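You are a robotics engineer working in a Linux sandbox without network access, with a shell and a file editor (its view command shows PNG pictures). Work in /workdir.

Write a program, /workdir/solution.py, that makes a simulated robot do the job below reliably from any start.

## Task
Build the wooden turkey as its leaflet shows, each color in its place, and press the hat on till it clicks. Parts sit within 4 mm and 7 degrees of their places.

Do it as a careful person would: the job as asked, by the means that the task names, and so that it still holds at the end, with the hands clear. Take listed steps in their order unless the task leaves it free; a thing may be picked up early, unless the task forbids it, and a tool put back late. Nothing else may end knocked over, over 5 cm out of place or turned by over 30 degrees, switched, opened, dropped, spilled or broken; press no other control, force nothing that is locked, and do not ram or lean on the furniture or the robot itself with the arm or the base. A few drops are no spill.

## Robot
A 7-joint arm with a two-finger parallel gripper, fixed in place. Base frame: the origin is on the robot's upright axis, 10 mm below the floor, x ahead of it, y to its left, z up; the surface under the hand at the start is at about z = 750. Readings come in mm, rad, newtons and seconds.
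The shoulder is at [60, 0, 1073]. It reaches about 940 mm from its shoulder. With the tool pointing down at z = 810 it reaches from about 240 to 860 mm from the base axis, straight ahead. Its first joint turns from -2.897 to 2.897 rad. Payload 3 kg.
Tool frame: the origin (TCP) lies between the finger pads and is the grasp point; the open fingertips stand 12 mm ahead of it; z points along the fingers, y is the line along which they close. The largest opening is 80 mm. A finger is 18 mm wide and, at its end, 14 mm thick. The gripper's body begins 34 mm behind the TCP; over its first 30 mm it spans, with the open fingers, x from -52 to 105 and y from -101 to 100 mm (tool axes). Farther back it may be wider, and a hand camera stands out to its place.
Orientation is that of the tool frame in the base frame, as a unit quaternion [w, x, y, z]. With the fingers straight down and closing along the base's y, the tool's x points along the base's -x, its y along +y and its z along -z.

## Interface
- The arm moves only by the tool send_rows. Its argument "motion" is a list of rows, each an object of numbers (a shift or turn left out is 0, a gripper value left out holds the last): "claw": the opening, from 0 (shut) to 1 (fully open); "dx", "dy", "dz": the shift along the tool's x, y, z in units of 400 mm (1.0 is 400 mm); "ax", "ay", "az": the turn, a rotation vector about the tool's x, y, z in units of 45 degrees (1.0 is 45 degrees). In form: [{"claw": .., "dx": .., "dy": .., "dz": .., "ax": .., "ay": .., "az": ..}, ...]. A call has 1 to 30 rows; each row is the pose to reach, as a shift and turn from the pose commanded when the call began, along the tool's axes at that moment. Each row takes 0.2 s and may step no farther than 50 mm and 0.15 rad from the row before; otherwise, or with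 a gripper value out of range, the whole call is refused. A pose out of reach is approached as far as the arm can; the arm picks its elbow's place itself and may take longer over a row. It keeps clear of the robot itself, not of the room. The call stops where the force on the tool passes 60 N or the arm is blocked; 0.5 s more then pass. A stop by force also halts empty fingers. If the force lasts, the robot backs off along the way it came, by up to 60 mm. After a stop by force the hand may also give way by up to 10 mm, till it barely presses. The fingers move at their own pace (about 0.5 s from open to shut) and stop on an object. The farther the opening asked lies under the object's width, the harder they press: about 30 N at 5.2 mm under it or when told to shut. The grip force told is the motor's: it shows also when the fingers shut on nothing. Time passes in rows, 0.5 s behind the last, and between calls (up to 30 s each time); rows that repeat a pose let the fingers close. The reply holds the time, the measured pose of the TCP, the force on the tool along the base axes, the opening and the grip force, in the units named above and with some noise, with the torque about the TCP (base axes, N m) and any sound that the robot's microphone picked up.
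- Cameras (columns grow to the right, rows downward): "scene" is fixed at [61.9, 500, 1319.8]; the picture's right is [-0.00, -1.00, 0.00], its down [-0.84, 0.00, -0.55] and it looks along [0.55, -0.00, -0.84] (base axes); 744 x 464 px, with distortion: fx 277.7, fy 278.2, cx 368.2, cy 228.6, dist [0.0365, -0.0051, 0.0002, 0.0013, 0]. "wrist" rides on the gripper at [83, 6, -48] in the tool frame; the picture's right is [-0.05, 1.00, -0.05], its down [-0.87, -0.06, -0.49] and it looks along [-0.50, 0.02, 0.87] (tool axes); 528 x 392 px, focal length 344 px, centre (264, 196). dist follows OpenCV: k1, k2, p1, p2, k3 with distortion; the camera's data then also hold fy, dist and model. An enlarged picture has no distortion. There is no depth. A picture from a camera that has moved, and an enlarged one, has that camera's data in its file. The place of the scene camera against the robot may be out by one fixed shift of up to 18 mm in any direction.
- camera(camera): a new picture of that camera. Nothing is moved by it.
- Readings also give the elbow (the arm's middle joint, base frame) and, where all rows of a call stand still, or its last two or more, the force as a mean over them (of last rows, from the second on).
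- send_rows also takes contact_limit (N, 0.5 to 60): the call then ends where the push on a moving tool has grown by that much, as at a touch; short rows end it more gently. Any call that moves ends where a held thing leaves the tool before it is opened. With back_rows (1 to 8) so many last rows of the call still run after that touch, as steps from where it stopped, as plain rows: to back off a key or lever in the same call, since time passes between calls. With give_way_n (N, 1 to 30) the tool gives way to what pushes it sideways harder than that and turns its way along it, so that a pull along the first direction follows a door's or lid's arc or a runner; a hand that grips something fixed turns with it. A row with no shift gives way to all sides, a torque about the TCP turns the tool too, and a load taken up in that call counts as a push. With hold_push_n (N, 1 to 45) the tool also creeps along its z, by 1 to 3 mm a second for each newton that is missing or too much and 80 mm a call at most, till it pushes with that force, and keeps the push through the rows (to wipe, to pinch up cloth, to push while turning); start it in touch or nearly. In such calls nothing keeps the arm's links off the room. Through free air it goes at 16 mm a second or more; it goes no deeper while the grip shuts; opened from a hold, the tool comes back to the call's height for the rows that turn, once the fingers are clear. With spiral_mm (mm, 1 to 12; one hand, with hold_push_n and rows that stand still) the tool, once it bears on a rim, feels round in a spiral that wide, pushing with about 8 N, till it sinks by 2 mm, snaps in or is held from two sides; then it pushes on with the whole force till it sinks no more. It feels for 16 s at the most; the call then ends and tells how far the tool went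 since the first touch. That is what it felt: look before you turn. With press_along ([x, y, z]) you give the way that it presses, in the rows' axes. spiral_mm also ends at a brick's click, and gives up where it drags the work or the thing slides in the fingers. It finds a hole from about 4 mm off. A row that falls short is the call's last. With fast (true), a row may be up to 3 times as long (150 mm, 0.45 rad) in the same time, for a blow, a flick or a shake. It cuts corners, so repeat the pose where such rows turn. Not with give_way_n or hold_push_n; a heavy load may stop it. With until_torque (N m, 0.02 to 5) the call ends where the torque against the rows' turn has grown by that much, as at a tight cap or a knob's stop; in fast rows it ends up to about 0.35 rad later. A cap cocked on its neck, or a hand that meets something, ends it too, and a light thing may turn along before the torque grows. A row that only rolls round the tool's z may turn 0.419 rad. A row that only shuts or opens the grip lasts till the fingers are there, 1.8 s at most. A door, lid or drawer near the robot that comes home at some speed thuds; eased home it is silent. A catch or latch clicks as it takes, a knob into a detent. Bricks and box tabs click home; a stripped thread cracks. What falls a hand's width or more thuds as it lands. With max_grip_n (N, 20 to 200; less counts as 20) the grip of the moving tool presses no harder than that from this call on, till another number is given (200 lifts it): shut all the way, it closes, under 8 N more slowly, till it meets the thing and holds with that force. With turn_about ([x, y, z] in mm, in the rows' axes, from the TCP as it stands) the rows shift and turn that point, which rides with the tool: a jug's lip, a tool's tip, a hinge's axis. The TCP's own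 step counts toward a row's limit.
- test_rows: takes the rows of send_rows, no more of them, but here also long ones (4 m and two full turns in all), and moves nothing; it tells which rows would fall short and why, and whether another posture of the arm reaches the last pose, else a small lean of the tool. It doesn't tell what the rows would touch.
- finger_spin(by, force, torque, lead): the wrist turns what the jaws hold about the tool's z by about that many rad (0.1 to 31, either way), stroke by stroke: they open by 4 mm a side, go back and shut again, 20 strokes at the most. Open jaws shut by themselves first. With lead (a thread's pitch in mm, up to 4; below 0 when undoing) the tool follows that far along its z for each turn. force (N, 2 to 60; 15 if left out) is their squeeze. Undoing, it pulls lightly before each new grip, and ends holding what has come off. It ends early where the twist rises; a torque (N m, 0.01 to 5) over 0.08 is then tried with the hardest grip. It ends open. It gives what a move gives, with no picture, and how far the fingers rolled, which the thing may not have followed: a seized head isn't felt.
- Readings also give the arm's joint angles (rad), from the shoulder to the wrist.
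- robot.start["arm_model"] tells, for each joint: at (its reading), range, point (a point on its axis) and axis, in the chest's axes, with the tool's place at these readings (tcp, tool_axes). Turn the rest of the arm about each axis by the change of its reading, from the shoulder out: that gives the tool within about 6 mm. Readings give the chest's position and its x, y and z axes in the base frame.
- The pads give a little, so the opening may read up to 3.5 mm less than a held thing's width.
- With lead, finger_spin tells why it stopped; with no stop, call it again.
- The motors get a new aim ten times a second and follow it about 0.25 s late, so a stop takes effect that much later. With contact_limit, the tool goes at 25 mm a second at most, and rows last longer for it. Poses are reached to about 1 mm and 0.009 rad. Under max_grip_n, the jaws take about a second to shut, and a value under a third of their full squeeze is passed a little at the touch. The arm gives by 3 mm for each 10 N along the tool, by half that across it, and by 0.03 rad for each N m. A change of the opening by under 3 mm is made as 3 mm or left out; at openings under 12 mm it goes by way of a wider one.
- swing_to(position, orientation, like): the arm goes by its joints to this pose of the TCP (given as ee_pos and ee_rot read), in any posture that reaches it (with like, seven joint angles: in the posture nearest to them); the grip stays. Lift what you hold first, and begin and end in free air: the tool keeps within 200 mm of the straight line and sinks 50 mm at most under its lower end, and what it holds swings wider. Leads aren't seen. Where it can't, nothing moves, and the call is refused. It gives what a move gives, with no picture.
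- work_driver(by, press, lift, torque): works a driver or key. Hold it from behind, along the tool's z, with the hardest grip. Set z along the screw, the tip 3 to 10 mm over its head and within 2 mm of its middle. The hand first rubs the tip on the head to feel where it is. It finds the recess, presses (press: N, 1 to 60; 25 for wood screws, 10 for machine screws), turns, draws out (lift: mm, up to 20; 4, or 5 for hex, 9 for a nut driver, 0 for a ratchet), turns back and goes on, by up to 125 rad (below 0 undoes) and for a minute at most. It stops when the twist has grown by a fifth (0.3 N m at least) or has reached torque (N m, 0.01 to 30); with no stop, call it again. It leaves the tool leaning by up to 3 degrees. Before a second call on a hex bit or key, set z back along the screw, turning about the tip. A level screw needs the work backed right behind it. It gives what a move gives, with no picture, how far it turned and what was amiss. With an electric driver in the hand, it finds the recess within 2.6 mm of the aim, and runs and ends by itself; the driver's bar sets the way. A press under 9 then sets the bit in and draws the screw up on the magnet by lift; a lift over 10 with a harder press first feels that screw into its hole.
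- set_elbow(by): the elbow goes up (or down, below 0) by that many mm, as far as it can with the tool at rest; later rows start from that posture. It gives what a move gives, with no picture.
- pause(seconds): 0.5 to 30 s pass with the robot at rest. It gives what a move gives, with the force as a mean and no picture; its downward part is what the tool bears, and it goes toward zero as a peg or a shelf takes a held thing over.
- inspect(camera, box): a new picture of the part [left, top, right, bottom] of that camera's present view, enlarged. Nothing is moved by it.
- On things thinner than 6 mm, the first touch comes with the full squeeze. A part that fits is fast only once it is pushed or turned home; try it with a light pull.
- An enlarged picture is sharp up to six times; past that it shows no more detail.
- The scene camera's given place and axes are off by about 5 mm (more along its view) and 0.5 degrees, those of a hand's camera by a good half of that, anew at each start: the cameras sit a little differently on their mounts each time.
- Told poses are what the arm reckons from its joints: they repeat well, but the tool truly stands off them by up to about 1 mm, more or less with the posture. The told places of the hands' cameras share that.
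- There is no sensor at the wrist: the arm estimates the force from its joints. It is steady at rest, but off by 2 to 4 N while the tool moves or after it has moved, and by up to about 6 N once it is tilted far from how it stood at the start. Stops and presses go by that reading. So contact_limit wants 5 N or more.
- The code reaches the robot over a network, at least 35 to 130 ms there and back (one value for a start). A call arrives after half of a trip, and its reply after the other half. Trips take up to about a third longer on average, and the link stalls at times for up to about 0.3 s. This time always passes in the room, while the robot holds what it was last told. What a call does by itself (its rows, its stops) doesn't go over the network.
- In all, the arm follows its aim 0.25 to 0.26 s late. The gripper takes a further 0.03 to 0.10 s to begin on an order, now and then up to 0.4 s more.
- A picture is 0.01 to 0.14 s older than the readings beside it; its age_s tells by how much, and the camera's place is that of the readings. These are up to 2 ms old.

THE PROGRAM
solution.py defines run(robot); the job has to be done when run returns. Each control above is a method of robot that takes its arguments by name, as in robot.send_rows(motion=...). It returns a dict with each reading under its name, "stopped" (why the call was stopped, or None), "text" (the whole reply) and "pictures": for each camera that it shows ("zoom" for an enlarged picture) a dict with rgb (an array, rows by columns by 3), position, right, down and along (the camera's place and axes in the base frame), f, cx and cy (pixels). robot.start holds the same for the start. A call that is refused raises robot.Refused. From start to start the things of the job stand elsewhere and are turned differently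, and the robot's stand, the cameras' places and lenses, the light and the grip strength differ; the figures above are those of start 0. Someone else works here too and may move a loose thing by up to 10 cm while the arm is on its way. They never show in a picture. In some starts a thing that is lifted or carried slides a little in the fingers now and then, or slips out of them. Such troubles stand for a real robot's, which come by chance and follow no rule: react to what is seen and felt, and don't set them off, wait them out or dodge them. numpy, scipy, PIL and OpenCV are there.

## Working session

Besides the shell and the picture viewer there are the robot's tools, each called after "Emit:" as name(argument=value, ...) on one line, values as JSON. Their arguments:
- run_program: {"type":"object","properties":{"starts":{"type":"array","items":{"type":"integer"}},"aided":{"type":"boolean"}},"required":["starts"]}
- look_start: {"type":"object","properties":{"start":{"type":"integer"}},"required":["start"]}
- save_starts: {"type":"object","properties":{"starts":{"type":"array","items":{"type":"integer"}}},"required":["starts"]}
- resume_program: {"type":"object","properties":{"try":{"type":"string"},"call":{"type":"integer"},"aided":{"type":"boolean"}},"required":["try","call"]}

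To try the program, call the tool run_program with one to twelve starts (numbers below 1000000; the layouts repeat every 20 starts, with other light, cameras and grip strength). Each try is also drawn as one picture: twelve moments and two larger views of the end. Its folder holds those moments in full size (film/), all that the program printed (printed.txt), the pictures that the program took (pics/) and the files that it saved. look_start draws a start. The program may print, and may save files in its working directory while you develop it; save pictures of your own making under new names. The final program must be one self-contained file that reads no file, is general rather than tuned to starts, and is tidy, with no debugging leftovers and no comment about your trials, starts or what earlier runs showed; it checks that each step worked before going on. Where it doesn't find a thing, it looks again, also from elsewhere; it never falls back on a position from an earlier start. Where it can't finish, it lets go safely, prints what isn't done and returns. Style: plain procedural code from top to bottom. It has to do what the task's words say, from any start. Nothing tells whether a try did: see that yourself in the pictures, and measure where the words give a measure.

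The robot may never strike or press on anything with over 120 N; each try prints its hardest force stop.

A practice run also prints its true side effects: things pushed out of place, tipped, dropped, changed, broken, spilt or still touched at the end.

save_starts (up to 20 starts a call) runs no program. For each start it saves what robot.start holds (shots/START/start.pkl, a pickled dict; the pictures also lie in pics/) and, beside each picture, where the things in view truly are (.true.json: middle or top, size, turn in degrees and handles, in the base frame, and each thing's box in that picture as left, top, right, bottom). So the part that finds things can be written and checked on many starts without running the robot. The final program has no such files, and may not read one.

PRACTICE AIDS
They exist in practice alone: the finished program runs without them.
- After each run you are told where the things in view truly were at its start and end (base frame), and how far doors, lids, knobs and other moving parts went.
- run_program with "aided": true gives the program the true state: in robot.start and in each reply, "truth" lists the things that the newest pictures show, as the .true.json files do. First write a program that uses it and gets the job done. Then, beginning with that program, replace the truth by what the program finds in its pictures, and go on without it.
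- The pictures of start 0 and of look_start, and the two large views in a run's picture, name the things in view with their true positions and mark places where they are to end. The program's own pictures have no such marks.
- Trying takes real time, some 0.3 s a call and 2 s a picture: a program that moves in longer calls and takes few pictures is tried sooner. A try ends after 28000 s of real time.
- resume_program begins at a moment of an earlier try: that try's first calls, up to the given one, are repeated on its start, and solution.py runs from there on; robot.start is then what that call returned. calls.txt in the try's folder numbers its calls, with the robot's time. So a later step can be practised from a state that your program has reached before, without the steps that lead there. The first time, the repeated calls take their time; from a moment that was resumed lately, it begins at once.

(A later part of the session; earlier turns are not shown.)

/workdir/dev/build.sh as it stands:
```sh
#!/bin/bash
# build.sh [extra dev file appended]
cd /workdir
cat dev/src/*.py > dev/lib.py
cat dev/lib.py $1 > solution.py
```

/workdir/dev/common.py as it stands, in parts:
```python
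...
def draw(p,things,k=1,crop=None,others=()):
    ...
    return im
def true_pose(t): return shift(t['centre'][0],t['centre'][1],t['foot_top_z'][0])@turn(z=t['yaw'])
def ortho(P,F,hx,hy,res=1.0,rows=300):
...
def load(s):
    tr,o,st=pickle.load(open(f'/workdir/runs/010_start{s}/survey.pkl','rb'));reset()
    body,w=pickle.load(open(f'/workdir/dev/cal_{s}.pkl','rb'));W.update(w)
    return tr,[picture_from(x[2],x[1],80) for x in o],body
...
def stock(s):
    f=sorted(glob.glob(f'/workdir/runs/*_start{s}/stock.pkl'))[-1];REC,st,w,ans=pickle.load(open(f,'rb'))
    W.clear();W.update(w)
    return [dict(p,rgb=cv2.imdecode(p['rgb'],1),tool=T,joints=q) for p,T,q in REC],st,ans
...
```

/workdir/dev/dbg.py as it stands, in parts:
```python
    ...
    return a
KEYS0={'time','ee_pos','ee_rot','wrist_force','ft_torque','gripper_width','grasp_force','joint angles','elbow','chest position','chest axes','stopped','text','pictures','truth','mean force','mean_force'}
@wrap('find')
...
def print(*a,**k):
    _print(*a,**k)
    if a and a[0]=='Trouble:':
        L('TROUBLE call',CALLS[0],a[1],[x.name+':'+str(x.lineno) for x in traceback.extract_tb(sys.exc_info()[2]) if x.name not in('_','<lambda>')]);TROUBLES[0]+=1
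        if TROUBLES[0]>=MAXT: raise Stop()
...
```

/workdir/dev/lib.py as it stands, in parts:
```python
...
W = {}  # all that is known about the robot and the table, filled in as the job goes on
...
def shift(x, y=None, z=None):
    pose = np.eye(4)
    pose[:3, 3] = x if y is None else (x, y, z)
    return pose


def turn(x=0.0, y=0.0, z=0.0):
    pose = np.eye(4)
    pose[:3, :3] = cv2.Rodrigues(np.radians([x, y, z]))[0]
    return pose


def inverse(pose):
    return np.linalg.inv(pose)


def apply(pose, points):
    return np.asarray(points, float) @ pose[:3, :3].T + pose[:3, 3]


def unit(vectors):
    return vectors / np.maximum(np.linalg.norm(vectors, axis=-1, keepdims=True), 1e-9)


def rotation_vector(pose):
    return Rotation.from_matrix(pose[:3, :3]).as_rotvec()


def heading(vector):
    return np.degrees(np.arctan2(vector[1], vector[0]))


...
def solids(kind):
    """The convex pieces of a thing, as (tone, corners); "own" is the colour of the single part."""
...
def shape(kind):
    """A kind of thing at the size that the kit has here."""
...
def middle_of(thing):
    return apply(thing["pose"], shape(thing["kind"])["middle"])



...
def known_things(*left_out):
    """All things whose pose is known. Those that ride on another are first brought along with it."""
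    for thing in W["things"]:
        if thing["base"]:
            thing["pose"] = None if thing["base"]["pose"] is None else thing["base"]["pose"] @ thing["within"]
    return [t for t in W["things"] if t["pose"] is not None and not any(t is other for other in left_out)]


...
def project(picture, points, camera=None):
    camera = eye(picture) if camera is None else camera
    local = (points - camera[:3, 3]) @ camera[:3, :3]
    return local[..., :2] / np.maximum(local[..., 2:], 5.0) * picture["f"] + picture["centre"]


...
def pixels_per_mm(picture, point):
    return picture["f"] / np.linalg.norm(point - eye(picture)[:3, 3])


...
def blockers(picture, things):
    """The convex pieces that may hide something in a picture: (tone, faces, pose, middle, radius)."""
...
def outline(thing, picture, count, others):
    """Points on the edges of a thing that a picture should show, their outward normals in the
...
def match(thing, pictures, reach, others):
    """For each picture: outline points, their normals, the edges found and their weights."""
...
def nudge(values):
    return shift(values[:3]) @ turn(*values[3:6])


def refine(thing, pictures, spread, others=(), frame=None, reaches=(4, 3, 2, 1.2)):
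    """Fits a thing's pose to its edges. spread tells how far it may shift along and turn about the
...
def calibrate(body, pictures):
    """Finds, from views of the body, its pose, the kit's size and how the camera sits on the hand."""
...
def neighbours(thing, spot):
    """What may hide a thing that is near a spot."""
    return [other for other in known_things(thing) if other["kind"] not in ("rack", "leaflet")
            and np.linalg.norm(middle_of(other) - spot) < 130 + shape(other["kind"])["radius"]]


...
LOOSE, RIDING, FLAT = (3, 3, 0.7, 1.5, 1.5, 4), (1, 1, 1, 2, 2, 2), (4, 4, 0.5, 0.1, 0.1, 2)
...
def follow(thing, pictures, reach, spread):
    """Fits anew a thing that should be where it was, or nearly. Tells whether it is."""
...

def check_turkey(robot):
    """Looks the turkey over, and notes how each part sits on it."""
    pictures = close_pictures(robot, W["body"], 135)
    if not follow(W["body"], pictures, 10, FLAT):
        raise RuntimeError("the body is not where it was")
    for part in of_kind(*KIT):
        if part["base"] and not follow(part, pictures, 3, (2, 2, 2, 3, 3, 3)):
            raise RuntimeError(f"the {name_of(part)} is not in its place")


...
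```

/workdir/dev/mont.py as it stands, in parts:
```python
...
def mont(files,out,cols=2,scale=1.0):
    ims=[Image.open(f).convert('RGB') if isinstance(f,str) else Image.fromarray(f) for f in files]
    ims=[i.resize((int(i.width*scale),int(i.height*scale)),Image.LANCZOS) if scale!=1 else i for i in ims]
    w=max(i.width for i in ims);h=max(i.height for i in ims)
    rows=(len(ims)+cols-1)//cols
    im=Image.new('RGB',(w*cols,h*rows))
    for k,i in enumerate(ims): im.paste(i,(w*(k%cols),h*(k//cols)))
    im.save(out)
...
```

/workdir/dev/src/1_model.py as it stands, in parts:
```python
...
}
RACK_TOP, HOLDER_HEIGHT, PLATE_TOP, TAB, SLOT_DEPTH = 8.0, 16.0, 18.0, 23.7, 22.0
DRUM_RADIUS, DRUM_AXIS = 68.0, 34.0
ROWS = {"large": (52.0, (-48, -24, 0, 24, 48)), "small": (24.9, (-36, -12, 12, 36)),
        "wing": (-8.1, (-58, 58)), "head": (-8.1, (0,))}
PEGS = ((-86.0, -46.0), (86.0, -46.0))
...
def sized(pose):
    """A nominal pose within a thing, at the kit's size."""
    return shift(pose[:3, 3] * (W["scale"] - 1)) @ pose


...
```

View /workdir/runs/014_start54/film.png

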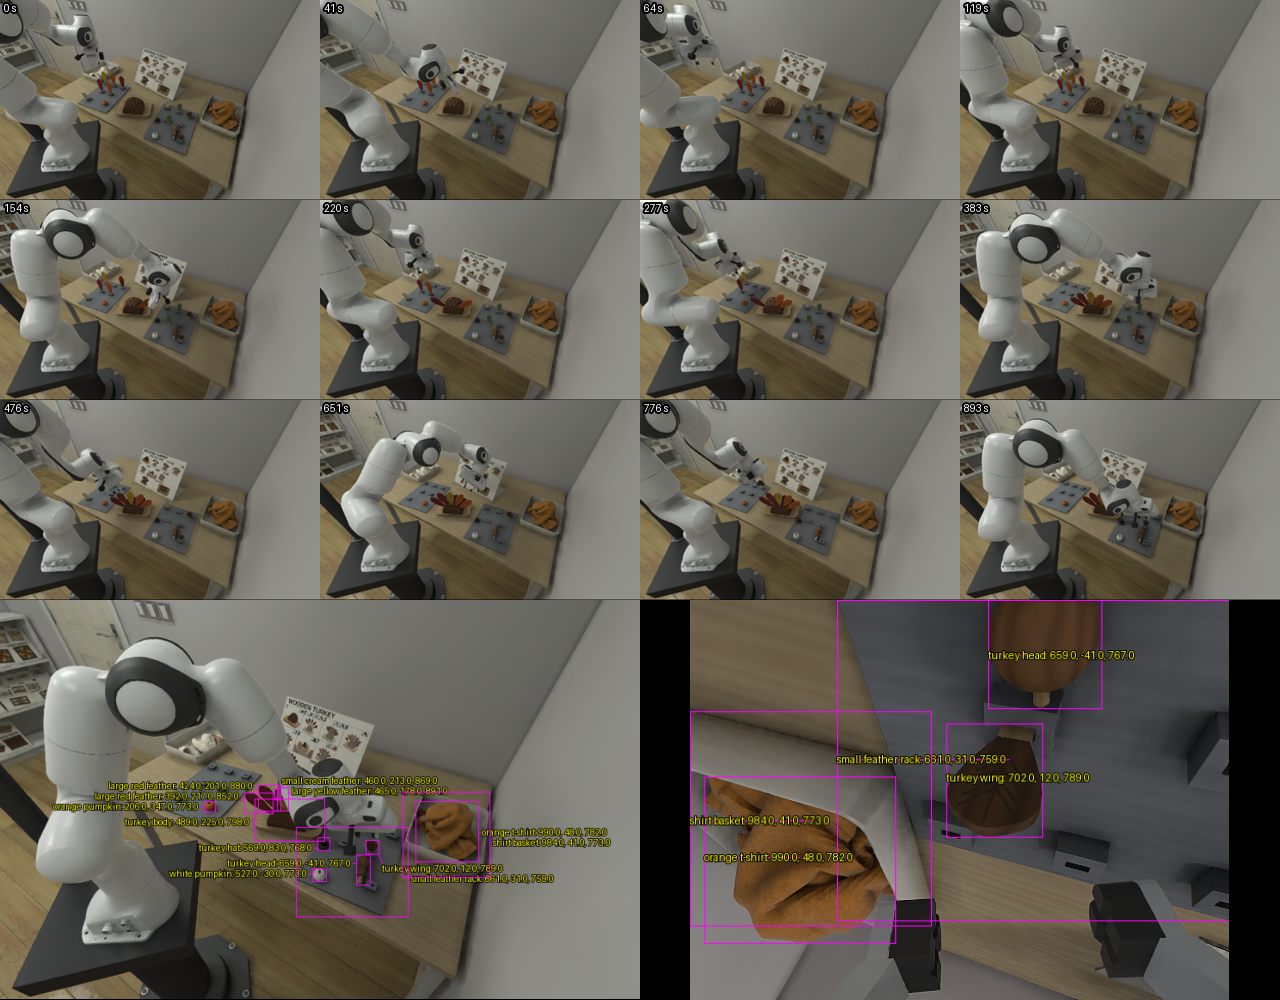

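```bash
cd /workdir && sed -i "s/KEYS0={'time',/KEYS0={'time',\"joints allow a turn about the tool's z of\",/" dev/dbg.py && cat > dev/lg.sh <<'EOF'
#!/bin/bash
# lg.sh run [from to]  (sim seconds)
awk -v a=${2:-0} -v b=${3:-99999} '{t=substr($1,2)+0; if(t>=a&&t<=b)print}' /workdir/runs/$1/log.txt | sed -E "s/\{\"joints allow[^]]*\]\}//; s/  +/ /g; s/\[ /[/g; s/ \]/]/g" | cut -c1-${4:-260}
EOF
chmod +x dev/lg.sh; dev/lg.sh 014_start54 371 | grep -v "mv.*None *$" | grep -v "ADV\|release\|hold.*w 5.8 *$\|follow.*small.*\] *$" | head -90
```

```text
[371|32] follow body [73, 74, 75] [0.77, 0.77] [0.2 -0.3 -0.2 -0. 0. 0.] 
[371|32] follow red large [73, 74, 75] [0.92, 0.92] [-0.9 0.3 0.1 0.4 3.1 -1.] 
[371|32] follow red large [73, 74, 75] [0.95, 0.96] [0.5 -0. 0.3 -0. -2.7 -1.3] 
[371|32] follow orange large [73, 74, 75] [0.95, 0.95] [0.9 0.7 0.1 0. -3.1 0.8] 
[371|32] follow orange large [73, 74, 75] [0.95, 0.94] [-0.9 -1.1 0.2 -0.4 3.2 0.9] 
[371|32] follow yellow large [73, 74, 75] [0.97, 0.97] [-0.2 -0.2 -0.3 -0.1 0.1 -0.9] 
[384|34] EXAMINE green small 78 [0.94] [0.7 0.1 1. -0.1 -0.6 -2.5] at [707.3 142.3 800.] lean 0.1
[384|34] FETCH call 284 green small cost 1.3 w 33.7 tilt 15 to body
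[401|35] hold 81 [0.89, 0.89, 0.89] [-0.3 0.2 0.2 0.2 0.5 -0.1] w 32.8 
[401|35] PUT call 297 green small cost 0.2 to body
[407|35] follow body [82] [0.79, 0.79] [0.7 -0.2 0. 0. 0. -0.] 
[407|35] hold 82 [0.83, 0.83, 0.72] [0.1 0.1 0.2 0.3 0.2 -0.2] w 32.8 
[411|35] follow body [83] [0.79, 0.79] [0.2 -0.2 -0.2 -0. -0. 0.] 
[411|35] hold 83 [0.52, 0.43, 0.39] [-1.6 -0.2 -0.3 0.1 1. 0.7] w 32.8 
[419|35] follow body [84] [0.84, 0.84] [1.8 -0.3 -0. -0. 0. 0.1] 
[419|35] hold 84 [0.27, 0.15, 0.26] [0. -0. 0. -0. 0. 0.] w 32.8 NO
[437|35] EXAMINE green small 87 [0.96] [-0. -0.2 -0.1 0.1 0.1 0.4] at [609.8 63.4 799.5] lean 0.1
[437|36] FETCH call 324 green small cost 1.5 w 33.7 tilt 15 to body
[453|36] hold 90 [0.9, 0.9, 0.89] [0. 0.6 0. 0.4 0. -0.3] w 32.8 
[453|36] PUT call 337 green small cost 0.5 to body
[459|37] follow body [91] [0.84, 0.84] [-2.2 0.7 -0. 0. 0. -0.2] 
[459|37] hold 91 [0.84, 0.84, 0.81] [0.2 -0.2 -0.3 0.1 -0. -0.] w 32.8 
[464|37] follow body [92] [0.89, 0.89] [-0.3 -0.4 -0. -0. 0. -0.1] 
[464|37] hold 92 [0.74, 0.74, 0.71] [0. 0.2 0.1 0.3 0. -0.3] w 32.8 
[472|37] follow body [93] [0.86, 0.86] [-0.1 -0.2 -0.1 -0. -0. -0.] 
[472|37] hold 93 [0.55, 0.57, 0.27] [-0.3 -0.1 -0.1 -0.1 0.2 -0.] w 32.8 
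[489|38] EXAMINE cream small 96 [0.93] [-0.3 -0.1 1. -0.2 0.3 0.2] at [639.2 195.8 800.1] lean 0.1
[489|39] FETCH call 364 cream small cost 2.1 w 5.9 tilt 0 to body
[508|39] hold 99 [0.9, 0.84, 0.9] [-0.2 0.1 0.2 0.2 0.1 0.1] w 4.9 
[508|39] PUT call 377 cream small cost 1.1 to body
[511|39] follow body [100] [0.86, 0.86] [1.1 0.2 0.1 0. -0. 0.2] 
[511|39] hold 100 [0.89, 0.86, 0.9] [-0.1 -0.3 -0.2 -0.2 0.1 0.2] w 4.9 
[515|39] follow body [101] [0.9, 0.9] [-0.1 0.1 0.2 0. -0. 0.] 
[515|40] hold 101 [0.82, 0.77, 0.82] [0.1 -0.5 -0.2 -0.2 -0.1 1.2] w 4.9 
[523|40] follow body [102] [0.88, 0.88] [0.2 0.2 -0. -0. 0. -0.] 
[523|40] hold 102 [0.92, 0.92, 0.89] [-0.6 -0.7 -0.1 -0.3 0.4 0.9] w 4.9 
[541|40] EXAMINE cream small 105 [0.91] [0.5 -0.5 -0.3 -0.3 -0.3 -0.2] at [73.1 415.6 799.7] lean 0.1
[541|41] FETCH call 402 cream small cost 2.4 w 5.9 tilt 0 to body
[557|41] hold 108 [0.87, 0.87, 0.9] [0.1 -0.2 0.1 -0.3 -0.1 0.4] w 4.9 
[557|41] PUT call 415 cream small cost 1.3 to body
[563|41] follow body [109] [0.84, 0.84] [-0.1 -0.2 -0.1 0. 0. -0.1] 
[563|41] hold 109 [0.88, 0.88, 0.74] [-0.5 -0.4 -0.1 -0.4 0.2 -0.3] w 4.9 
[567|41] follow body [110] [0.87, 0.88] [0.1 0.3 0. -0. 0. -0.] 
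[567|41] hold 110 [0.83, 0.76, 0.79] [0.2 -0.1 0. 0. -0.1 0.2] w 4.9 
[575|42] follow body [111] [0.79, 0.79] [-0.2 0. 0.1 0. -0. 0.1] 
[575|42] hold 111 [0.86, 0.85, 0.76] [-0.4 0.6 -0.1 0.4 0.3 0.3] w 4.9 
[594|42] follow body [112, 113, 114] [0.72, 0.72] [0.1 -0.2 -0. 0. -0. 0.1] 
[594|42] follow red large [112, 113, 114] [0.94, 0.94] [0. 0. 0.3 0.1 0.1 0.] 
[594|42] follow red large [112, 113, 114] [0.94, 0.94] [-0.1 0. 0.1 -0.2 -0.1 0.1] 
[594|42] follow orange large [112, 113, 114] [0.96, 0.96] [-0. 0.1 -0.1 -0.1 0.2 -0.] 
[594|42] follow orange large [112, 113, 114] [0.93, 0.93] [-0.3 -0.3 -0. -0.1 0. -0.1] 
[594|42] follow yellow large [112, 113, 114] [0.58, 0.93] [-0.2 0.2 0.2 -1.9 0. 0.9] 
[608|45] EXAMINE dark wing 117 [0.98] [0.3 0.2 0.4 0.3 -0.4 -1.] at [637.7 -74.9 789.5] lean 0.1
[608|47] FETCH call 449 dark wing cost 2.2 w 36.0 tilt 49 to body
[615|47] follow dark wing [118] [0.94, 0.94] [-0.2 0.3 0.2 0.1 0.1 0.1] 
[618|47] follow dark wing [119] [0.95, 0.95] [0.1 -0. 0.4 -0.1 0.5 0.1] 
[627|47] hold 120 [0.95, 0.95, 0.95] [-0.5 -0.2 -0.2 -0. 0.5 0.3] w 35.1 
[627|47] PUT call 463 dark wing cost 0.4 to body
[633|47] follow body [121] [0.76, 0.76] [-0.1 0.1 0.3 0. -0. -0.] 
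[633|47] hold 121 [0.92, 0.92, 0.65] [0. -0.3 -0.3 -0.1 0.1 0.2] w 35.1 
[638|47] follow body [122] [0.72, 0.72] [0.2 -0.1 -0.3 -0. -0. -0.1] 
[638|47] hold 122 [0.89, 0.89, 0.89] [-0.3 0.3 -0.2 0.1 -0.1 -0.1] w 35.1 
[645|48] follow body [123] [0.78, 0.7] [1.6 -0. 0.4 0. 0. -0.1] 
[645|48] hold 123 [0.8, 0.8, 0.64] [0.1 0.2 0.1 0.5 -0.2 0.] w 35.1 
[663|48] EXAMINE dark wing 126 [0.97] [-0. 0. 0. 0.3 -0.3 -0.] at [750.6 74.2 789.6] lean 0.1
[663|49] FETCH call 490 dark wing cost 1.9 w 36.0 tilt 27 to body
[668|49] follow dark wing [127] [0.94, 0.94] [0.2 0. 0.5 -0.6 0.2 0.4] 
[671|49] follow dark wing [128] [0.92, 0.92] [0. 0.2 -0.1 -0. -0. 0.7] 
[681|49] hold 129 [0.94, 0.94, 0.94] [-0.5 -0.4 0.2 -0.7 0.2 -0.5] w 35.1 
[681|49] PUT call 503 dark wing cost 0.6 to body
[687|49] follow body [130] [0.63, 0.73] [-2.8 1.2 -0.5 0.1 -0. 0.4] 
[687|49] hold 130 [0.94, 0.94, 0.93] [0.1 0.3 -0.3 0.2 -0.1 -0.3] w 35.1 
[692|49] follow body [131] [0.68, 0.68] [-1.6 2.9 -0.4 0. -0. -0.6] 
[692|49] hold 131 [0.94, 0.94, 0.95] [0.1 0. 0.3 0.1 0.1 0.1] w 35.1 
[694|49] follow body [132] [0.71, 0.71] [0. 0.1 -0.2 0. -0. -0.1] 
[694|50] hold 132 [0.94, 0.94, 0.94] [-0. -0.2 -0.2 -0.1 0. 0.1] w 35.1 
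[698|50] mv [-19.6 6.9 13.1] F [-0.5 -0.5 -0.4] stopped in row 6: the force on the tool changed by as much as was asked; the commanded pose now lies on the row's line, as far along as the tool got {"joints allow a turn about the tool's z of": [4.538, -1.047], 
[698|50] PUSH 12 time: 708.0 | ee_pos: [363.9, 274.8, 830.5] | ee_rot: [0.363, 0.776, 0.506, 0.102] | wrist_force: [-6.9, 1.5, 3.5] | mean force: [-5.13, 1.52, 4.1] | ft_torque: [0.39, -0.03, 0.16] | gripper_width: 35.1 | grasp_force: 54.1 | joint angles: [1.0
[708|50] mv None F [-6.9 1.5 3.5] None {"joints allow a turn about the tool's z of": [4.363, -1.222], 'the tool went since the first touch': [45.5, -15.1, -16.1]}
[711|50] follow body [133] [0.23, 0.1] [0. 0. 0. 0. 0. -0.] NO
[711|50] TROUBLE call 522 the body is not where it was ['run:1488', 'build:1432', 'advance:1412', 'put:1362', 'check_base:1312']
[761|53] find body None 0.32 (array([467., 234., 798.]), 0)
[761|54] find rack None 0.72 (array([207., 464., 754.]), 0)
[761|56] find rack None 0.6 (array([643., 44., 753.]), 0)
[761|59] find head brown 0.76 (array([642., -28., 767.]), 83)
[761|60] find hat black 0.68 (array([554., 98., 768.]), 0)
[761|60] PUT call 567 dark wing cost 0.6 to body
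[778|60] follow body [148] [0.7, 0.71] [-1.1 1.2 -0.1 0.1 0. 0.2] 
[778|60] hold 148 [0.94, 0.94, 0.94] [-0.3 0. -0.1 -0.1 0.2 -0.2] w 35.1 
[783|60] follow body [149] [0.69, 0.68] [-1.7 3.1 -0.1 0. -0. -0.6] 
```

```bash
cd /workdir && cat >> dev/common.py <<'EOF'
def recs(run):
    f=open(f'/workdir/runs/{run}/rec.pkl','rb');R=[]
    while True:
        try: R.append(pickle.load(f))
        except Exception: return R
def use(r):
    p,w,tr,st=r;W.clear();W.update(w);return dict(p,rgb=cv2.imdecode(p['rgb'],1),maps={})
def state(run,call):
    W.clear();W.update(pickle.load(open(f'/workdir/runs/{run}/w_{call}.pkl','rb')));W['lens']['rgb']=np.zeros(W['lens']['rgb'],np.uint8)
def dpose(a,b):
    d=inverse(a)@b;return np.r_[d[:3,3],np.degrees(rotation_vector(d))].round(1)
EOF
cat dev/mont.py; cat > dev/show.py <<'EOF'
# show.py run cols scale n n n... : pictures with the overlay of the state before the fit (negative n: no overlay)
from common import *
R=recs(sys.argv[1]);ims=[]
for a in sys.argv[4:]:
    n=abs(int(a));p=use(R[n]);th=[t for t in known_things() if t['kind'] not in('leaflet','rack')]
    im=draw(p,[],1)
    if a[0]!='-':
      for t in th:
        X,_,_=outline(t,p,80,blockers(p,[o for o in th if o is not t]))
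        for q in project(p,X): cv2.circle(im,tuple(np.int32(q*16)),12,(0,255,0),-1,shift=4)
    cv2.putText(im,f"{n} {R[n][3][-2]}/{R[n][3][-1]}",(4,16),0,.5,(255,255,0),1);ims.append(im)
mont(ims,'view/s.png',int(sys.argv[2]),float(sys.argv[3]))
EOF
```

```text
import sys
from PIL import Image
def mont(files,out,cols=2,scale=1.0):
    ims=[Image.open(f).convert('RGB') if isinstance(f,str) else Image.fromarray(f) for f in files]
    ims=[i.resize((int(i.width*scale),int(i.height*scale)),Image.LANCZOS) if scale!=1 else i for i in ims]
    w=max(i.width for i in ims);h=max(i.height for i in ims)
    rows=(len(ims)+cols-1)//cols
    im=Image.new('RGB',(w*cols,h*rows))
    for k,i in enumerate(ims): im.paste(i,(w*(k%cols),h*(k//cols)))
    im.save(out)
if __name__=='__main__':
    mont(sys.argv[4:],sys.argv[1],int(sys.argv[2]),float(sys.argv[3]))
```

```bash
cd /workdir && python dev/show.py 014_start54 3 0.9 83 122 123 130 131 132; dev/lg.sh 014_start54 697 900 900 | grep -v "mv.*None *$" | grep -v "ADV\|release" | sed -E 's/joint angles.*chest axes[^|]*\|//' | cut -c1-420
```

```text
[698|50] mv [-19.6 6.9 13.1] F [-0.5 -0.5 -0.4] stopped in row 6: the force on the tool changed by as much as was asked; the commanded pose now lies on the row's line, as far along as the tool got {"joints allow a turn about the tool's z of": [4.538, -1.047], 'stopped in row 6': "the force on the tool changed by as much as was asked; the commanded pose now lies on the row's line, as far along as the tool got"}
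[698|50] PUSH 12 time: 708.0 | ee_pos: [363.9, 274.8, 830.5] | ee_rot: [0.363, 0.776, 0.506, 0.102] | wrist_force: [-6.9, 1.5, 3.5] | mean force: [-5.13, 1.52, 4.1] | ft_torque: [0.39, -0.03, 0.16] | gripper_width: 35.1 | grasp_force: 54.1 | joint angles: [1.021, 0.232, -0.056, 2.541, -1.117, 0.866, -2.363] | elbow: [144.0, 128.1, 1361.0] | joints allow a turn about the tool's z of: [4.363, -1.222] | the tool went si
[708|50] mv None F [-6.9 1.5 3.5] None {"joints allow a turn about the tool's z of": [4.363, -1.222], 'the tool went since the first touch': [45.5, -15.1, -16.1]}
[711|50] follow body [133] [0.23, 0.1] [0. 0. 0. 0. 0. -0.] NO
[711|50] TROUBLE call 522 the body is not where it was ['run:1488', 'build:1432', 'advance:1412', 'put:1362', 'check_base:1312']
[761|53] find body None 0.32 (array([467., 234., 798.]), 0)
[761|54] find rack None 0.72 (array([207., 464., 754.]), 0)
[761|56] find rack None 0.6 (array([643., 44., 753.]), 0)
[761|59] find head brown 0.76 (array([642., -28., 767.]), 83)
[761|60] find hat black 0.68 (array([554., 98., 768.]), 0)
[761|60] PUT call 567 dark wing cost 0.6 to body
[778|60] follow body [148] [0.7, 0.71] [-1.1 1.2 -0.1 0.1 0. 0.2] 
[778|60] hold 148 [0.94, 0.94, 0.94] [-0.3 0. -0.1 -0.1 0.2 -0.2] w 35.1 
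[783|60] follow body [149] [0.69, 0.68] [-1.7 3.1 -0.1 0. -0. -0.6] 
[783|60] hold 149 [0.94, 0.93, 0.94] [-0. -0.2 0.1 0. 0.2 0.1] w 35.1 
[785|60] follow body [150] [0.71, 0.71] [0. -0.1 -0.2 0. -0. -0.1] 
[785|60] hold 150 [0.94, 0.94, 0.93] [0. 0.2 -0.1 0. -0. -0.1] w 35.1 
[788|60] mv [-18.5 8.3 13.1] F [0.4 0.8 -0.2] stopped in row 7: the force on the tool changed by as much as was asked; the commanded pose now lies on the row's line, as far along as the tool got {"joints allow a turn about the tool's z of": [4.538, -1.047], 'stopped in row 7': "the force on the tool changed by as much as was asked; the commanded pose now lies on the row's line, as far along as the tool got"}
[788|61] PUSH 12 time: 795.5 | ee_pos: [394.8, 273.1, 841.4] | ee_rot: [0.352, 0.8, 0.481, 0.076] | wrist_force: [-0.6, 0.2, -0.3] | mean force: [-6.55, 2.5, 5.38] | ft_torque: [0.28, 0.13, 0.13] | gripper_width: 35.1 | grasp_force: 53.8 |  stopped in row 15: it sank and bears again, or is held from two sides; the commanded pose is now the measured one
[796|61] mv None F [-0.6 0.2 -0.3] stopped in row 15: it sank and bears again, or is held from two sides; the commanded pose is now the measured one {"joints allow a turn about the tool's z of": [4.538, -1.222], 'the tool went since the first touch': [18.7, -5.4, -4.7], 'stopped in row 15': 'it sank and bears again, or is held from two sides; the commanded pose is now the measured one'}
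[797|61] follow body [151] [0.3, 0.29] [-0. 0. 0. 0. -0. -0.] NO
[797|61] TROUBLE call 583 the body is not where it was ['run:1488', 'build:1432', 'advance:1412', 'put:1362', 'check_base:1312']
[844|64] find body None 0.32 (array([489., 226., 798.]), 0)
[844|65] find rack None 0.65 (array([209., 466., 753.]), 0)
[844|67] find rack None 0.62 (array([660., 31., 753.]), 0)
[844|70] find large orange 0.3 False
[844|72] find head brown 0.78 (array([660., -40., 766.]), 82)
[844|73] find hat black 0.61 (array([570., 84., 767.]), 1)
[844|73] find pumpkin white 0.81 (array([527., -29., 773.]), 1)
[844|86] PUT call 628 dark wing cost 3.3 to holder
[874|86] follow holder [166] [0.86, 0.86] [0.9 -0.2 -0.1 -0. -0. -0.2] 
[874|86] hold 166 [0.84, 0.84, 0.84] [-0.4 -0.5 0.2 -0.2 0.3 0.1] w 35.1 
[878|86] follow holder [167] [0.86, 0.86] [-0.1 -0.6 -0.1 -0. 0. -0.1] 
[878|86] hold 167 [0.93, 0.93, 0.93] [0.2 -0.6 -0.2 -0.2 -0. 0.3] w 35.1 
[884|86] mv [0.2 0.2 14.1] F [-0.1 -0.4 0.9] stopped in row 16: the force on the tool changed by as much as was asked; the commanded pose now lies on the row's line, as far along as the tool got {"joints allow a turn about the tool's z of": [4.014, -3.665], 'stopped in row 16': "the force on the tool changed by as much as was asked; the commanded pose now lies on the row's line, as far along as the tool got"}
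[884|86] PUSH 12 time: 887.3 | ee_pos: [701.5, 11.8, 808.7] | ee_rot: [0.194, -0.451, 0.863, -0.115] | wrist_force: [-0.9, 0.6, 0.5] | mean force: [-1.12, 0.0, 6.51] | ft_torque: [0.09, 0.19, 0.08] | gripper_width: 35.1 | grasp_force: 52.7 |  stopped in row 15: it sank and bears again, or is held from two sides; the commanded pose is now the measured one
[887|86] mv None F [-0.9 0.6 0.5] stopped in row 15: it sank and bears again, or is held from two sides; the commanded pose is now the measured one {"joints allow a turn about the tool's z of": [4.014, -3.665], 'the tool went since the first touch': [0.8, 0.8, -15.9], 'stopped in row 15': 'it sank and bears again, or is held from two sides; the commanded pose is now the measured one'}
[888|86] follow holder [168] [0.33, 0.0] [0. 0. 0. -0. -0. -0.] NO
[888|86] hold 168 [0.93, 0.93, 0.93] [-0.2 0.4 0.3 -0.3 0.2 -0.2] w 35.1 
[893|86] TROUBLE call 643 no orange large was found ['run:1488', 'build:1432', 'advance:1408']
[893|86] END
```

View /workdir/view/s.png

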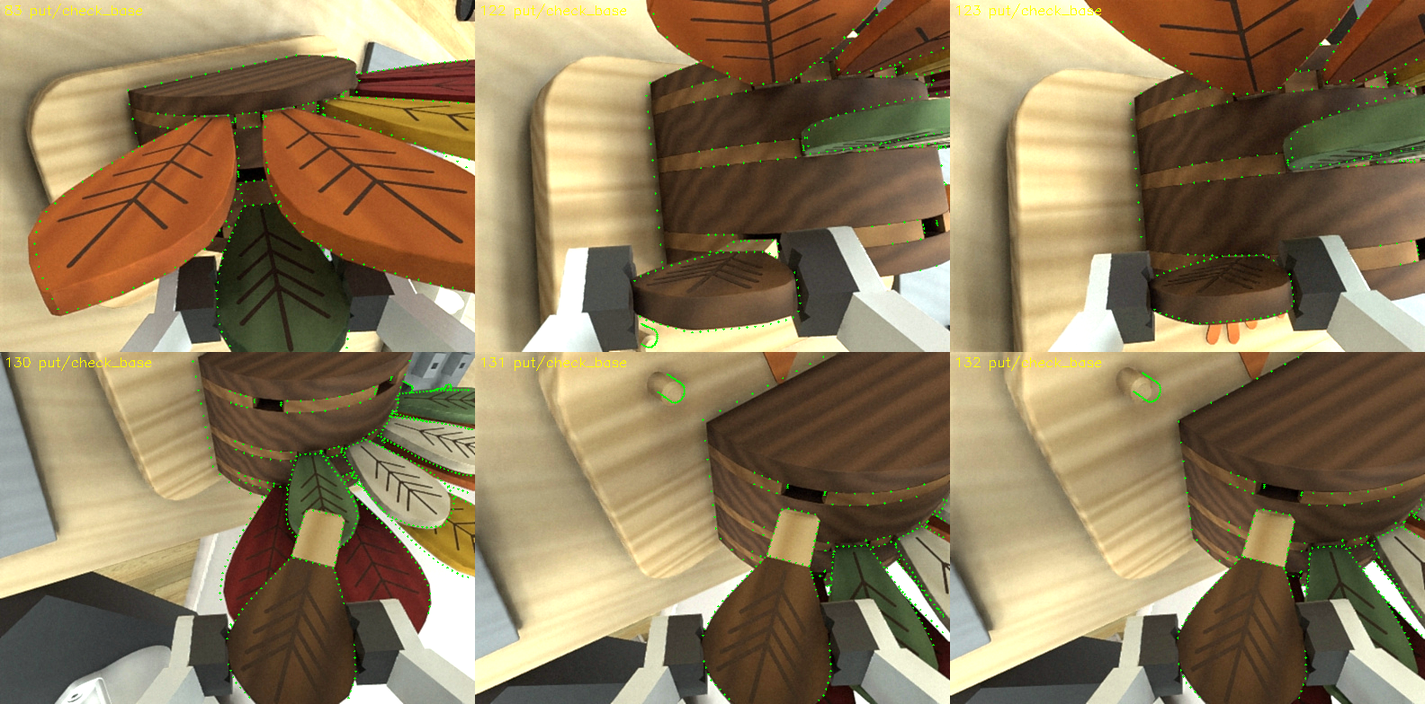

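```bash
cd /workdir && cat > dev/t1.py <<'EOF'
from common import *
R=recs('014_start54');ims=[]
p=use(R[130]);b0=W['body']['pose'].copy()
for n in (130,131,132):
    p=use(R[n]);b=W['body'];oth=neighbours(b,middle_of(b))
    for sp in (FLAT,(4,4,2,.5,.5,2)):
        pose,sh=refine(dict(b,pose=b0),[p],sp,oth,reaches=(3,2,1.2));print(n,sp,dpose(b0,pose),sh)
    if n==131: ims.append(draw(p,[dict(b,pose=b0)],2,None,oth)[:620,380:])
    if n==132: ims.append(draw(p,[b],2,None,oth)[:620,380:])
    print([ (t['name'],t['centre'],t['yaw']) for t in R[n][2] if 'body' in t['name']], middle_of(dict(b,pose=b0)),heading(b0[:,0]))
mont(ims,'view/s.png',2,1)
EOF
python dev/t1.py
```

```text
130 (4, 4, 0.5, 0.1, 0.1, 2) [-1.5  0.3 -0.1  0.  -0.   0.3] 0.63224447
130 (4, 4, 2, 0.5, 0.5, 2) [-1.4  0.4 -0.2  0.  -0.2  0.3] 0.62765896
[('turkey body', [412.0, 251.0, 798.0], 161.0)] [410.67 252.86 798.53] 161.1984001652672
131 (4, 4, 0.5, 0.1, 0.1, 2) [-4.3  3.8 -0.6  0.  -0.  -0.2] 0.7002289
131 (4, 4, 2, 0.5, 0.5, 2) [-4.4  5.  -1.3  0.8  0.1 -0.1] 0.7797274
[('turkey body', [412.0, 251.0, 798.0], 161.0)] [410.67 252.86 798.53] 161.1984001652672
132 (4, 4, 0.5, 0.1, 0.1, 2) [-1.7  0.3 -0.3 -0.  -0.   0.3] 0.48418283
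132 (4, 4, 2, 0.5, 0.5, 2) [-4.4  4.9 -1.4  0.7  0.1 -0.1] 0.8164061
[('turkey body', [412.0, 251.0, 798.0], 161.0)] [410.67 252.86 798.53] 161.1984001652672
```

View /workdir/view/s.png

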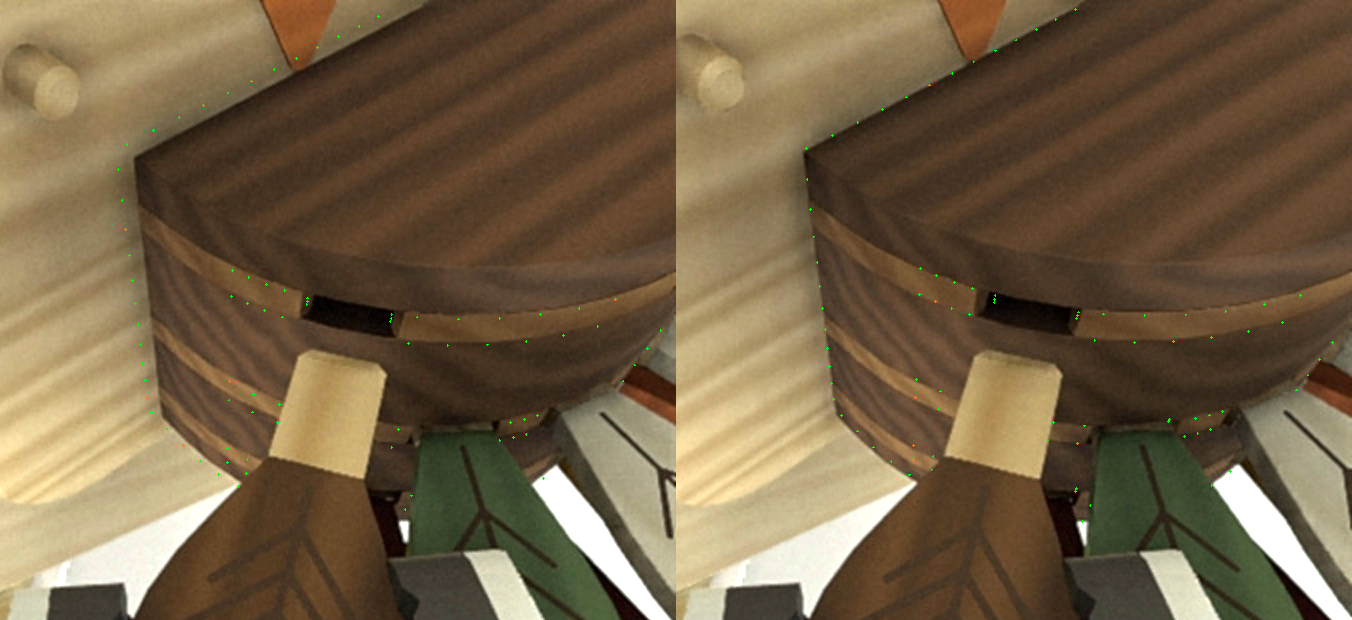

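```bash
cd /workdir && cat > dev/t_body.py <<'EOF'
from common import *
from scipy.optimize import least_squares
names='top front back side rad r0 r1 r2 hw mrad'.split()
def basis(loc,ismark):
    B=np.zeros((len(loc),3,len(names)));s=~ismark
    base=s&(abs(loc[:,2]-lib.PLATE_TOP)<.05);B[base,2,0]=1
    B[s&(abs(loc[:,1]-FR)<.05),1,1]=1;B[s&(abs(loc[:,1]-BK)<.05),1,2]=1
    m=s&(abs(loc[:,0])>65.5)&(loc[:,2]<34);B[m,0,3]=np.sign(loc[m,0])*((34-loc[m,2])/16)**2
    rad=unit((loc-(0,0,34))*(1,0,1));m=s&(loc[:,2]>=34);B[m,:,4]=rad[m]
    for i,y in enumerate((52,24.9,-8.1)):
        m=ismark&(abs(loc[:,1]-y)<4);B[m,1,5+i]=1
        m&=abs(loc[:,1]-y)>3;B[m,1,8]=np.sign(loc[m,1]-y)
    return B
ys=solids('body')[0][1][:,1];FR,BK=ys.min(),ys.max()
allv=[]
for s in (50,51,52,53,54,55,56,57,58):
    P,st,ans=stock(s);z=[abs(p['f']-W['lens']['f'])>1 for p in P];i=z.index(True);j=z.index(False,i);C=P[i:j]
    b=W['body'];M=match(b,C,2.0,());sc=W['scale'];mk=cKDTree(shape('body')['marks'][:,:3])
    D=[]
    for p,X,n,e,w in M:
        loc=apply(inverse(b['pose']),X);ism=mk.query(loc)[0]<1e-3;D.append((p,loc/sc,basis(loc/sc,ism),n,e,w))
    def res(v):
        T=b['pose']@shift(v[6:9])@turn(z=v[9]);o=[]
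        for k,(p,loc,B,n,e,w) in enumerate(D):
            X=apply(T,(loc+B@v[11:21])*sc*(1+v[10]/100))+v[21+3*k:24+3*k];o.append(((project(p,X,p['told']@W['mount']@nudge(v))-e)*n).sum(1)/pixels_per_mm(p,X[0])*w/.25)
        return np.r_[np.concatenate(o),v[:11]/10,v[11:21]/10,v[21:]/.15]
    r=least_squares(res,np.zeros(21+3*len(D)),loss='cauchy');print(s,len(C),r.x[6:11],r.x[11:21]);allv.append(r.x[11:21])
print(dict(zip(names,np.median(allv,0).round(2))))
EOF
python dev/t_body.py; cat > dev/t1.py <<'EOF'
from common import *
P,st,ans=stock(56);z=[abs(p['f']-W['lens']['f'])>1 for p in P];i=z.index(True);j=z.index(False,i);C=P[i:j]
mont([draw(p,[W['body']]+W['pegs'],1) for p in C[:6]],'view/s.png',3,1)
EOF
python dev/t1.py
```

```text
50 5 [ 0.28 -0.18  0.67  0.16 -0.26] [ 3.99  0.29  0.27 -0.06  0.03  0.49  0.37  0.38  0.03  0.  ]
51 7 [-0.03 -0.04  0.56  0.15 -0.01] [ 3.78 -0.04 -0.   -0.03 -0.04  0.05 -0.04  0.02  0.04  0.  ]
52 6 [-0.03  0.3   0.27  0.04 -0.01] [ 4.14 -0.32 -0.24  0.28 -0.13 -0.32 -0.29 -0.34  0.02  0.  ]
53 7 [ 0.03 -0.57  0.24  0.07 -0.13] [ 4.03  0.62  0.65  0.03 -0.07  0.67  0.55  0.64  0.05 -0.  ]
54 7 [-0.05  0.07  0.16 -0.08  0.02] [ 3.65 -0.14 -0.12 -0.05 -0.09 -0.12  0.01 -0.17  0.   -0.  ]
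55 6 [-0.15  0.43 -0.33 -0.29  0.1 ] [ 3.76 -0.45 -0.39 -0.03 -0.03 -0.49 -0.23 -0.49  0.    0.  ]
56 7 [-0.05 -0.15 -0.06  0.01 -0.33] [ 3.82  0.11  0.23 -0.02  0.    0.28  0.35  0.21 -0.02  0.  ]
57 6 [-0.04 -0.02  0.03 -0.18  0.02] [ 3.64 -0.05 -0.04  0.05 -0.12 -0.08  0.2  -0.06  0.02  0.  ]
58 7 [ 0.07 -0.57  0.37 -0.2   0.11] [ 1.87  0.43  0.59 -0.52 -0.06  0.54  0.51  0.5   0.    0.  ]
{'top': np.float64(3.78), 'front': np.float64(-0.04), 'back': np.float64(-0.0), 'side': np.float64(-0.03), 'rad': np.float64(-0.06), 'r0': np.float64(0.05), 'r1': np.float64(0.2), 'r2': np.float64(0.02), 'hw': np.float64(0.02), 'mrad': np.float64(0.0)}
```

View /workdir/view/s.png

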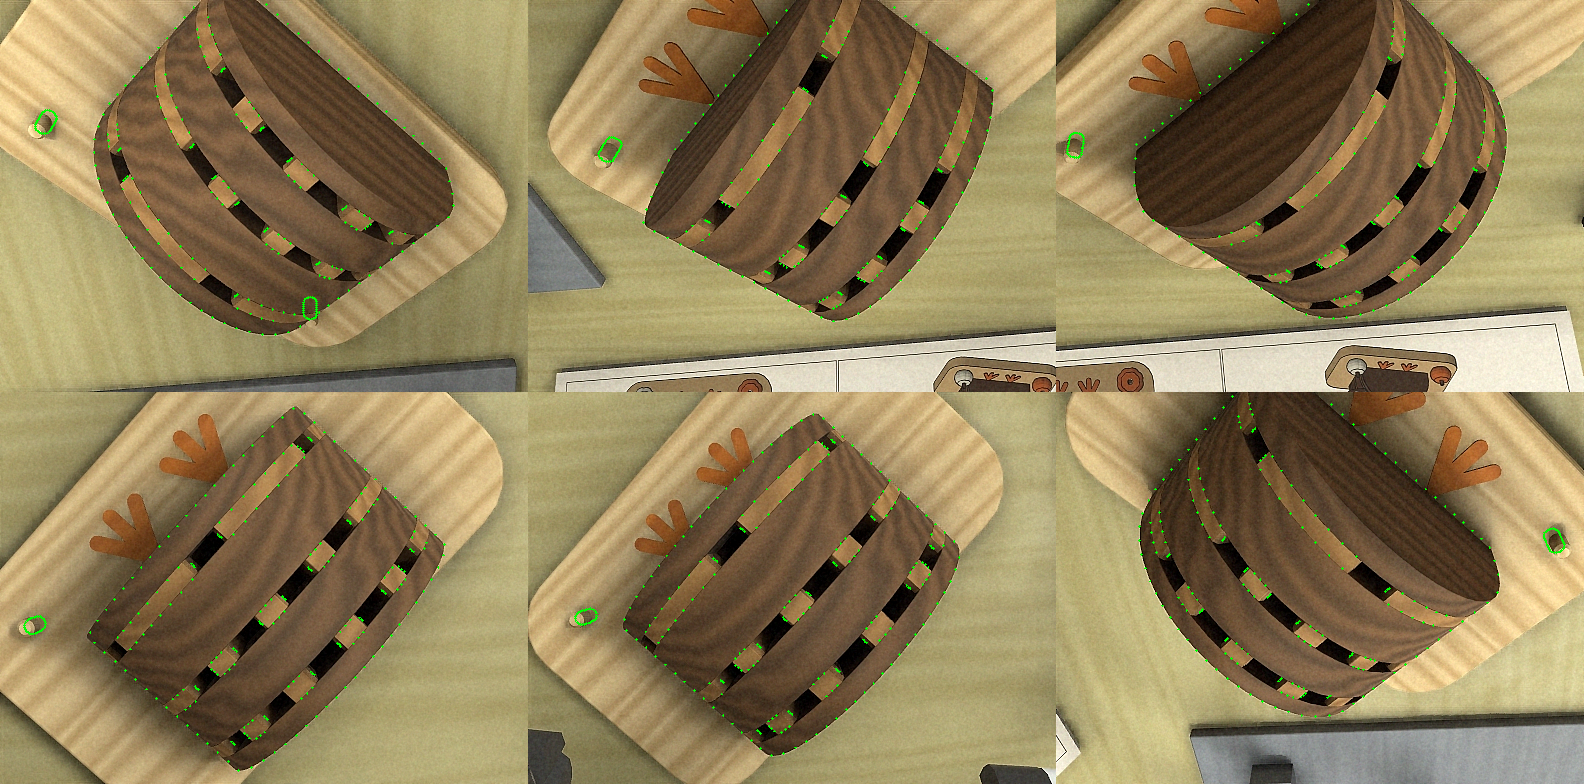

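```bash
cd /workdir && sed -i 's/8.0, 16.0, 18.0, 23.7, 22.0/8.0, 16.0, 22.0, 23.7, 22.0/; s/"small": (24.9,/"small": (25.0,/' dev/src/1_model.py && dev/build.sh dev/dbg.py && cat > dev/t_peg.py <<'EOF'
from common import *
from scipy.optimize import least_squares
ims=[]
for s in (50,51,53,54,56,57):
    P,st,ans=stock(s);z=[abs(p['f']-W['lens']['f'])>1 for p in P];i=z.index(True);j=z.index(False,i);C=P[i:j]
    b=W['body'];sh=calibrate(b,C);sc=W['scale'];print(s,round(sh,2),round(sc,4),b['pose'][2,3].round(1),[ (t['size'],t['foot_top_z']) for t in st['truth'] if 'body' in t['name']])
R=recs('014_start54');p=use(R[132]);W['shapes']={};b=W['body']
b['pose']=use(R[122]) and W['body']['pose'];b0=b['pose'];p=use(R[132]);b=W['body']
pose,sh=refine(dict(b,pose=b0),[p],FLAT,neighbours(b,middle_of(b)),reaches=(3,2,1.2));print(dpose(b0,pose),sh)
for run in ('014_start54','014_start56'):
  R=recs(run)
  for r in R[34:]:
    if r[3][-1]!='check_base' and r[3][-3]!='check_turkey': continue
    p=use(r);b=W['body']
    for g,(x,y) in zip(W['pegs'],PEGS): g['within']=sized(shift(x,y,PLATE_TOP))
    if not follow(b,[p],10,FLAT): continue
    for g in W['pegs']:
        X,_,_=outline(g,p,80,blockers(p,neighbours(g,middle_of(g))))
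        if len(X)>35 and len(ims)<24: ims.append(draw(p,[g],4,200))
mont(ims,'view/s.png',8,1)
EOF
python dev/t_peg.py
```

```text
50 0.94 0.9751 747.0 [([235.0, 147.0, 100.0], [747.0, 847.0])]
51 0.93 0.977 731.8 [([235.0, 147.0, 100.0], [732.0, 832.0])]
53 0.93 0.9367 738.4 [([225.0, 140.0, 95.0], [738.0, 834.0])]
54 0.96 0.9935 747.2 [([239.0, 149.0, 102.0], [747.0, 849.0])]
56 0.97 0.9717 731.6 [([234.0, 146.0, 99.0], [732.0, 831.0])]
57 0.96 0.9757 735.7 [([235.0, 147.0, 100.0], [735.0, 835.0])]
[ 0.1  0.1 -0.3 -0.  -0.   0. ] 0.78748226
```

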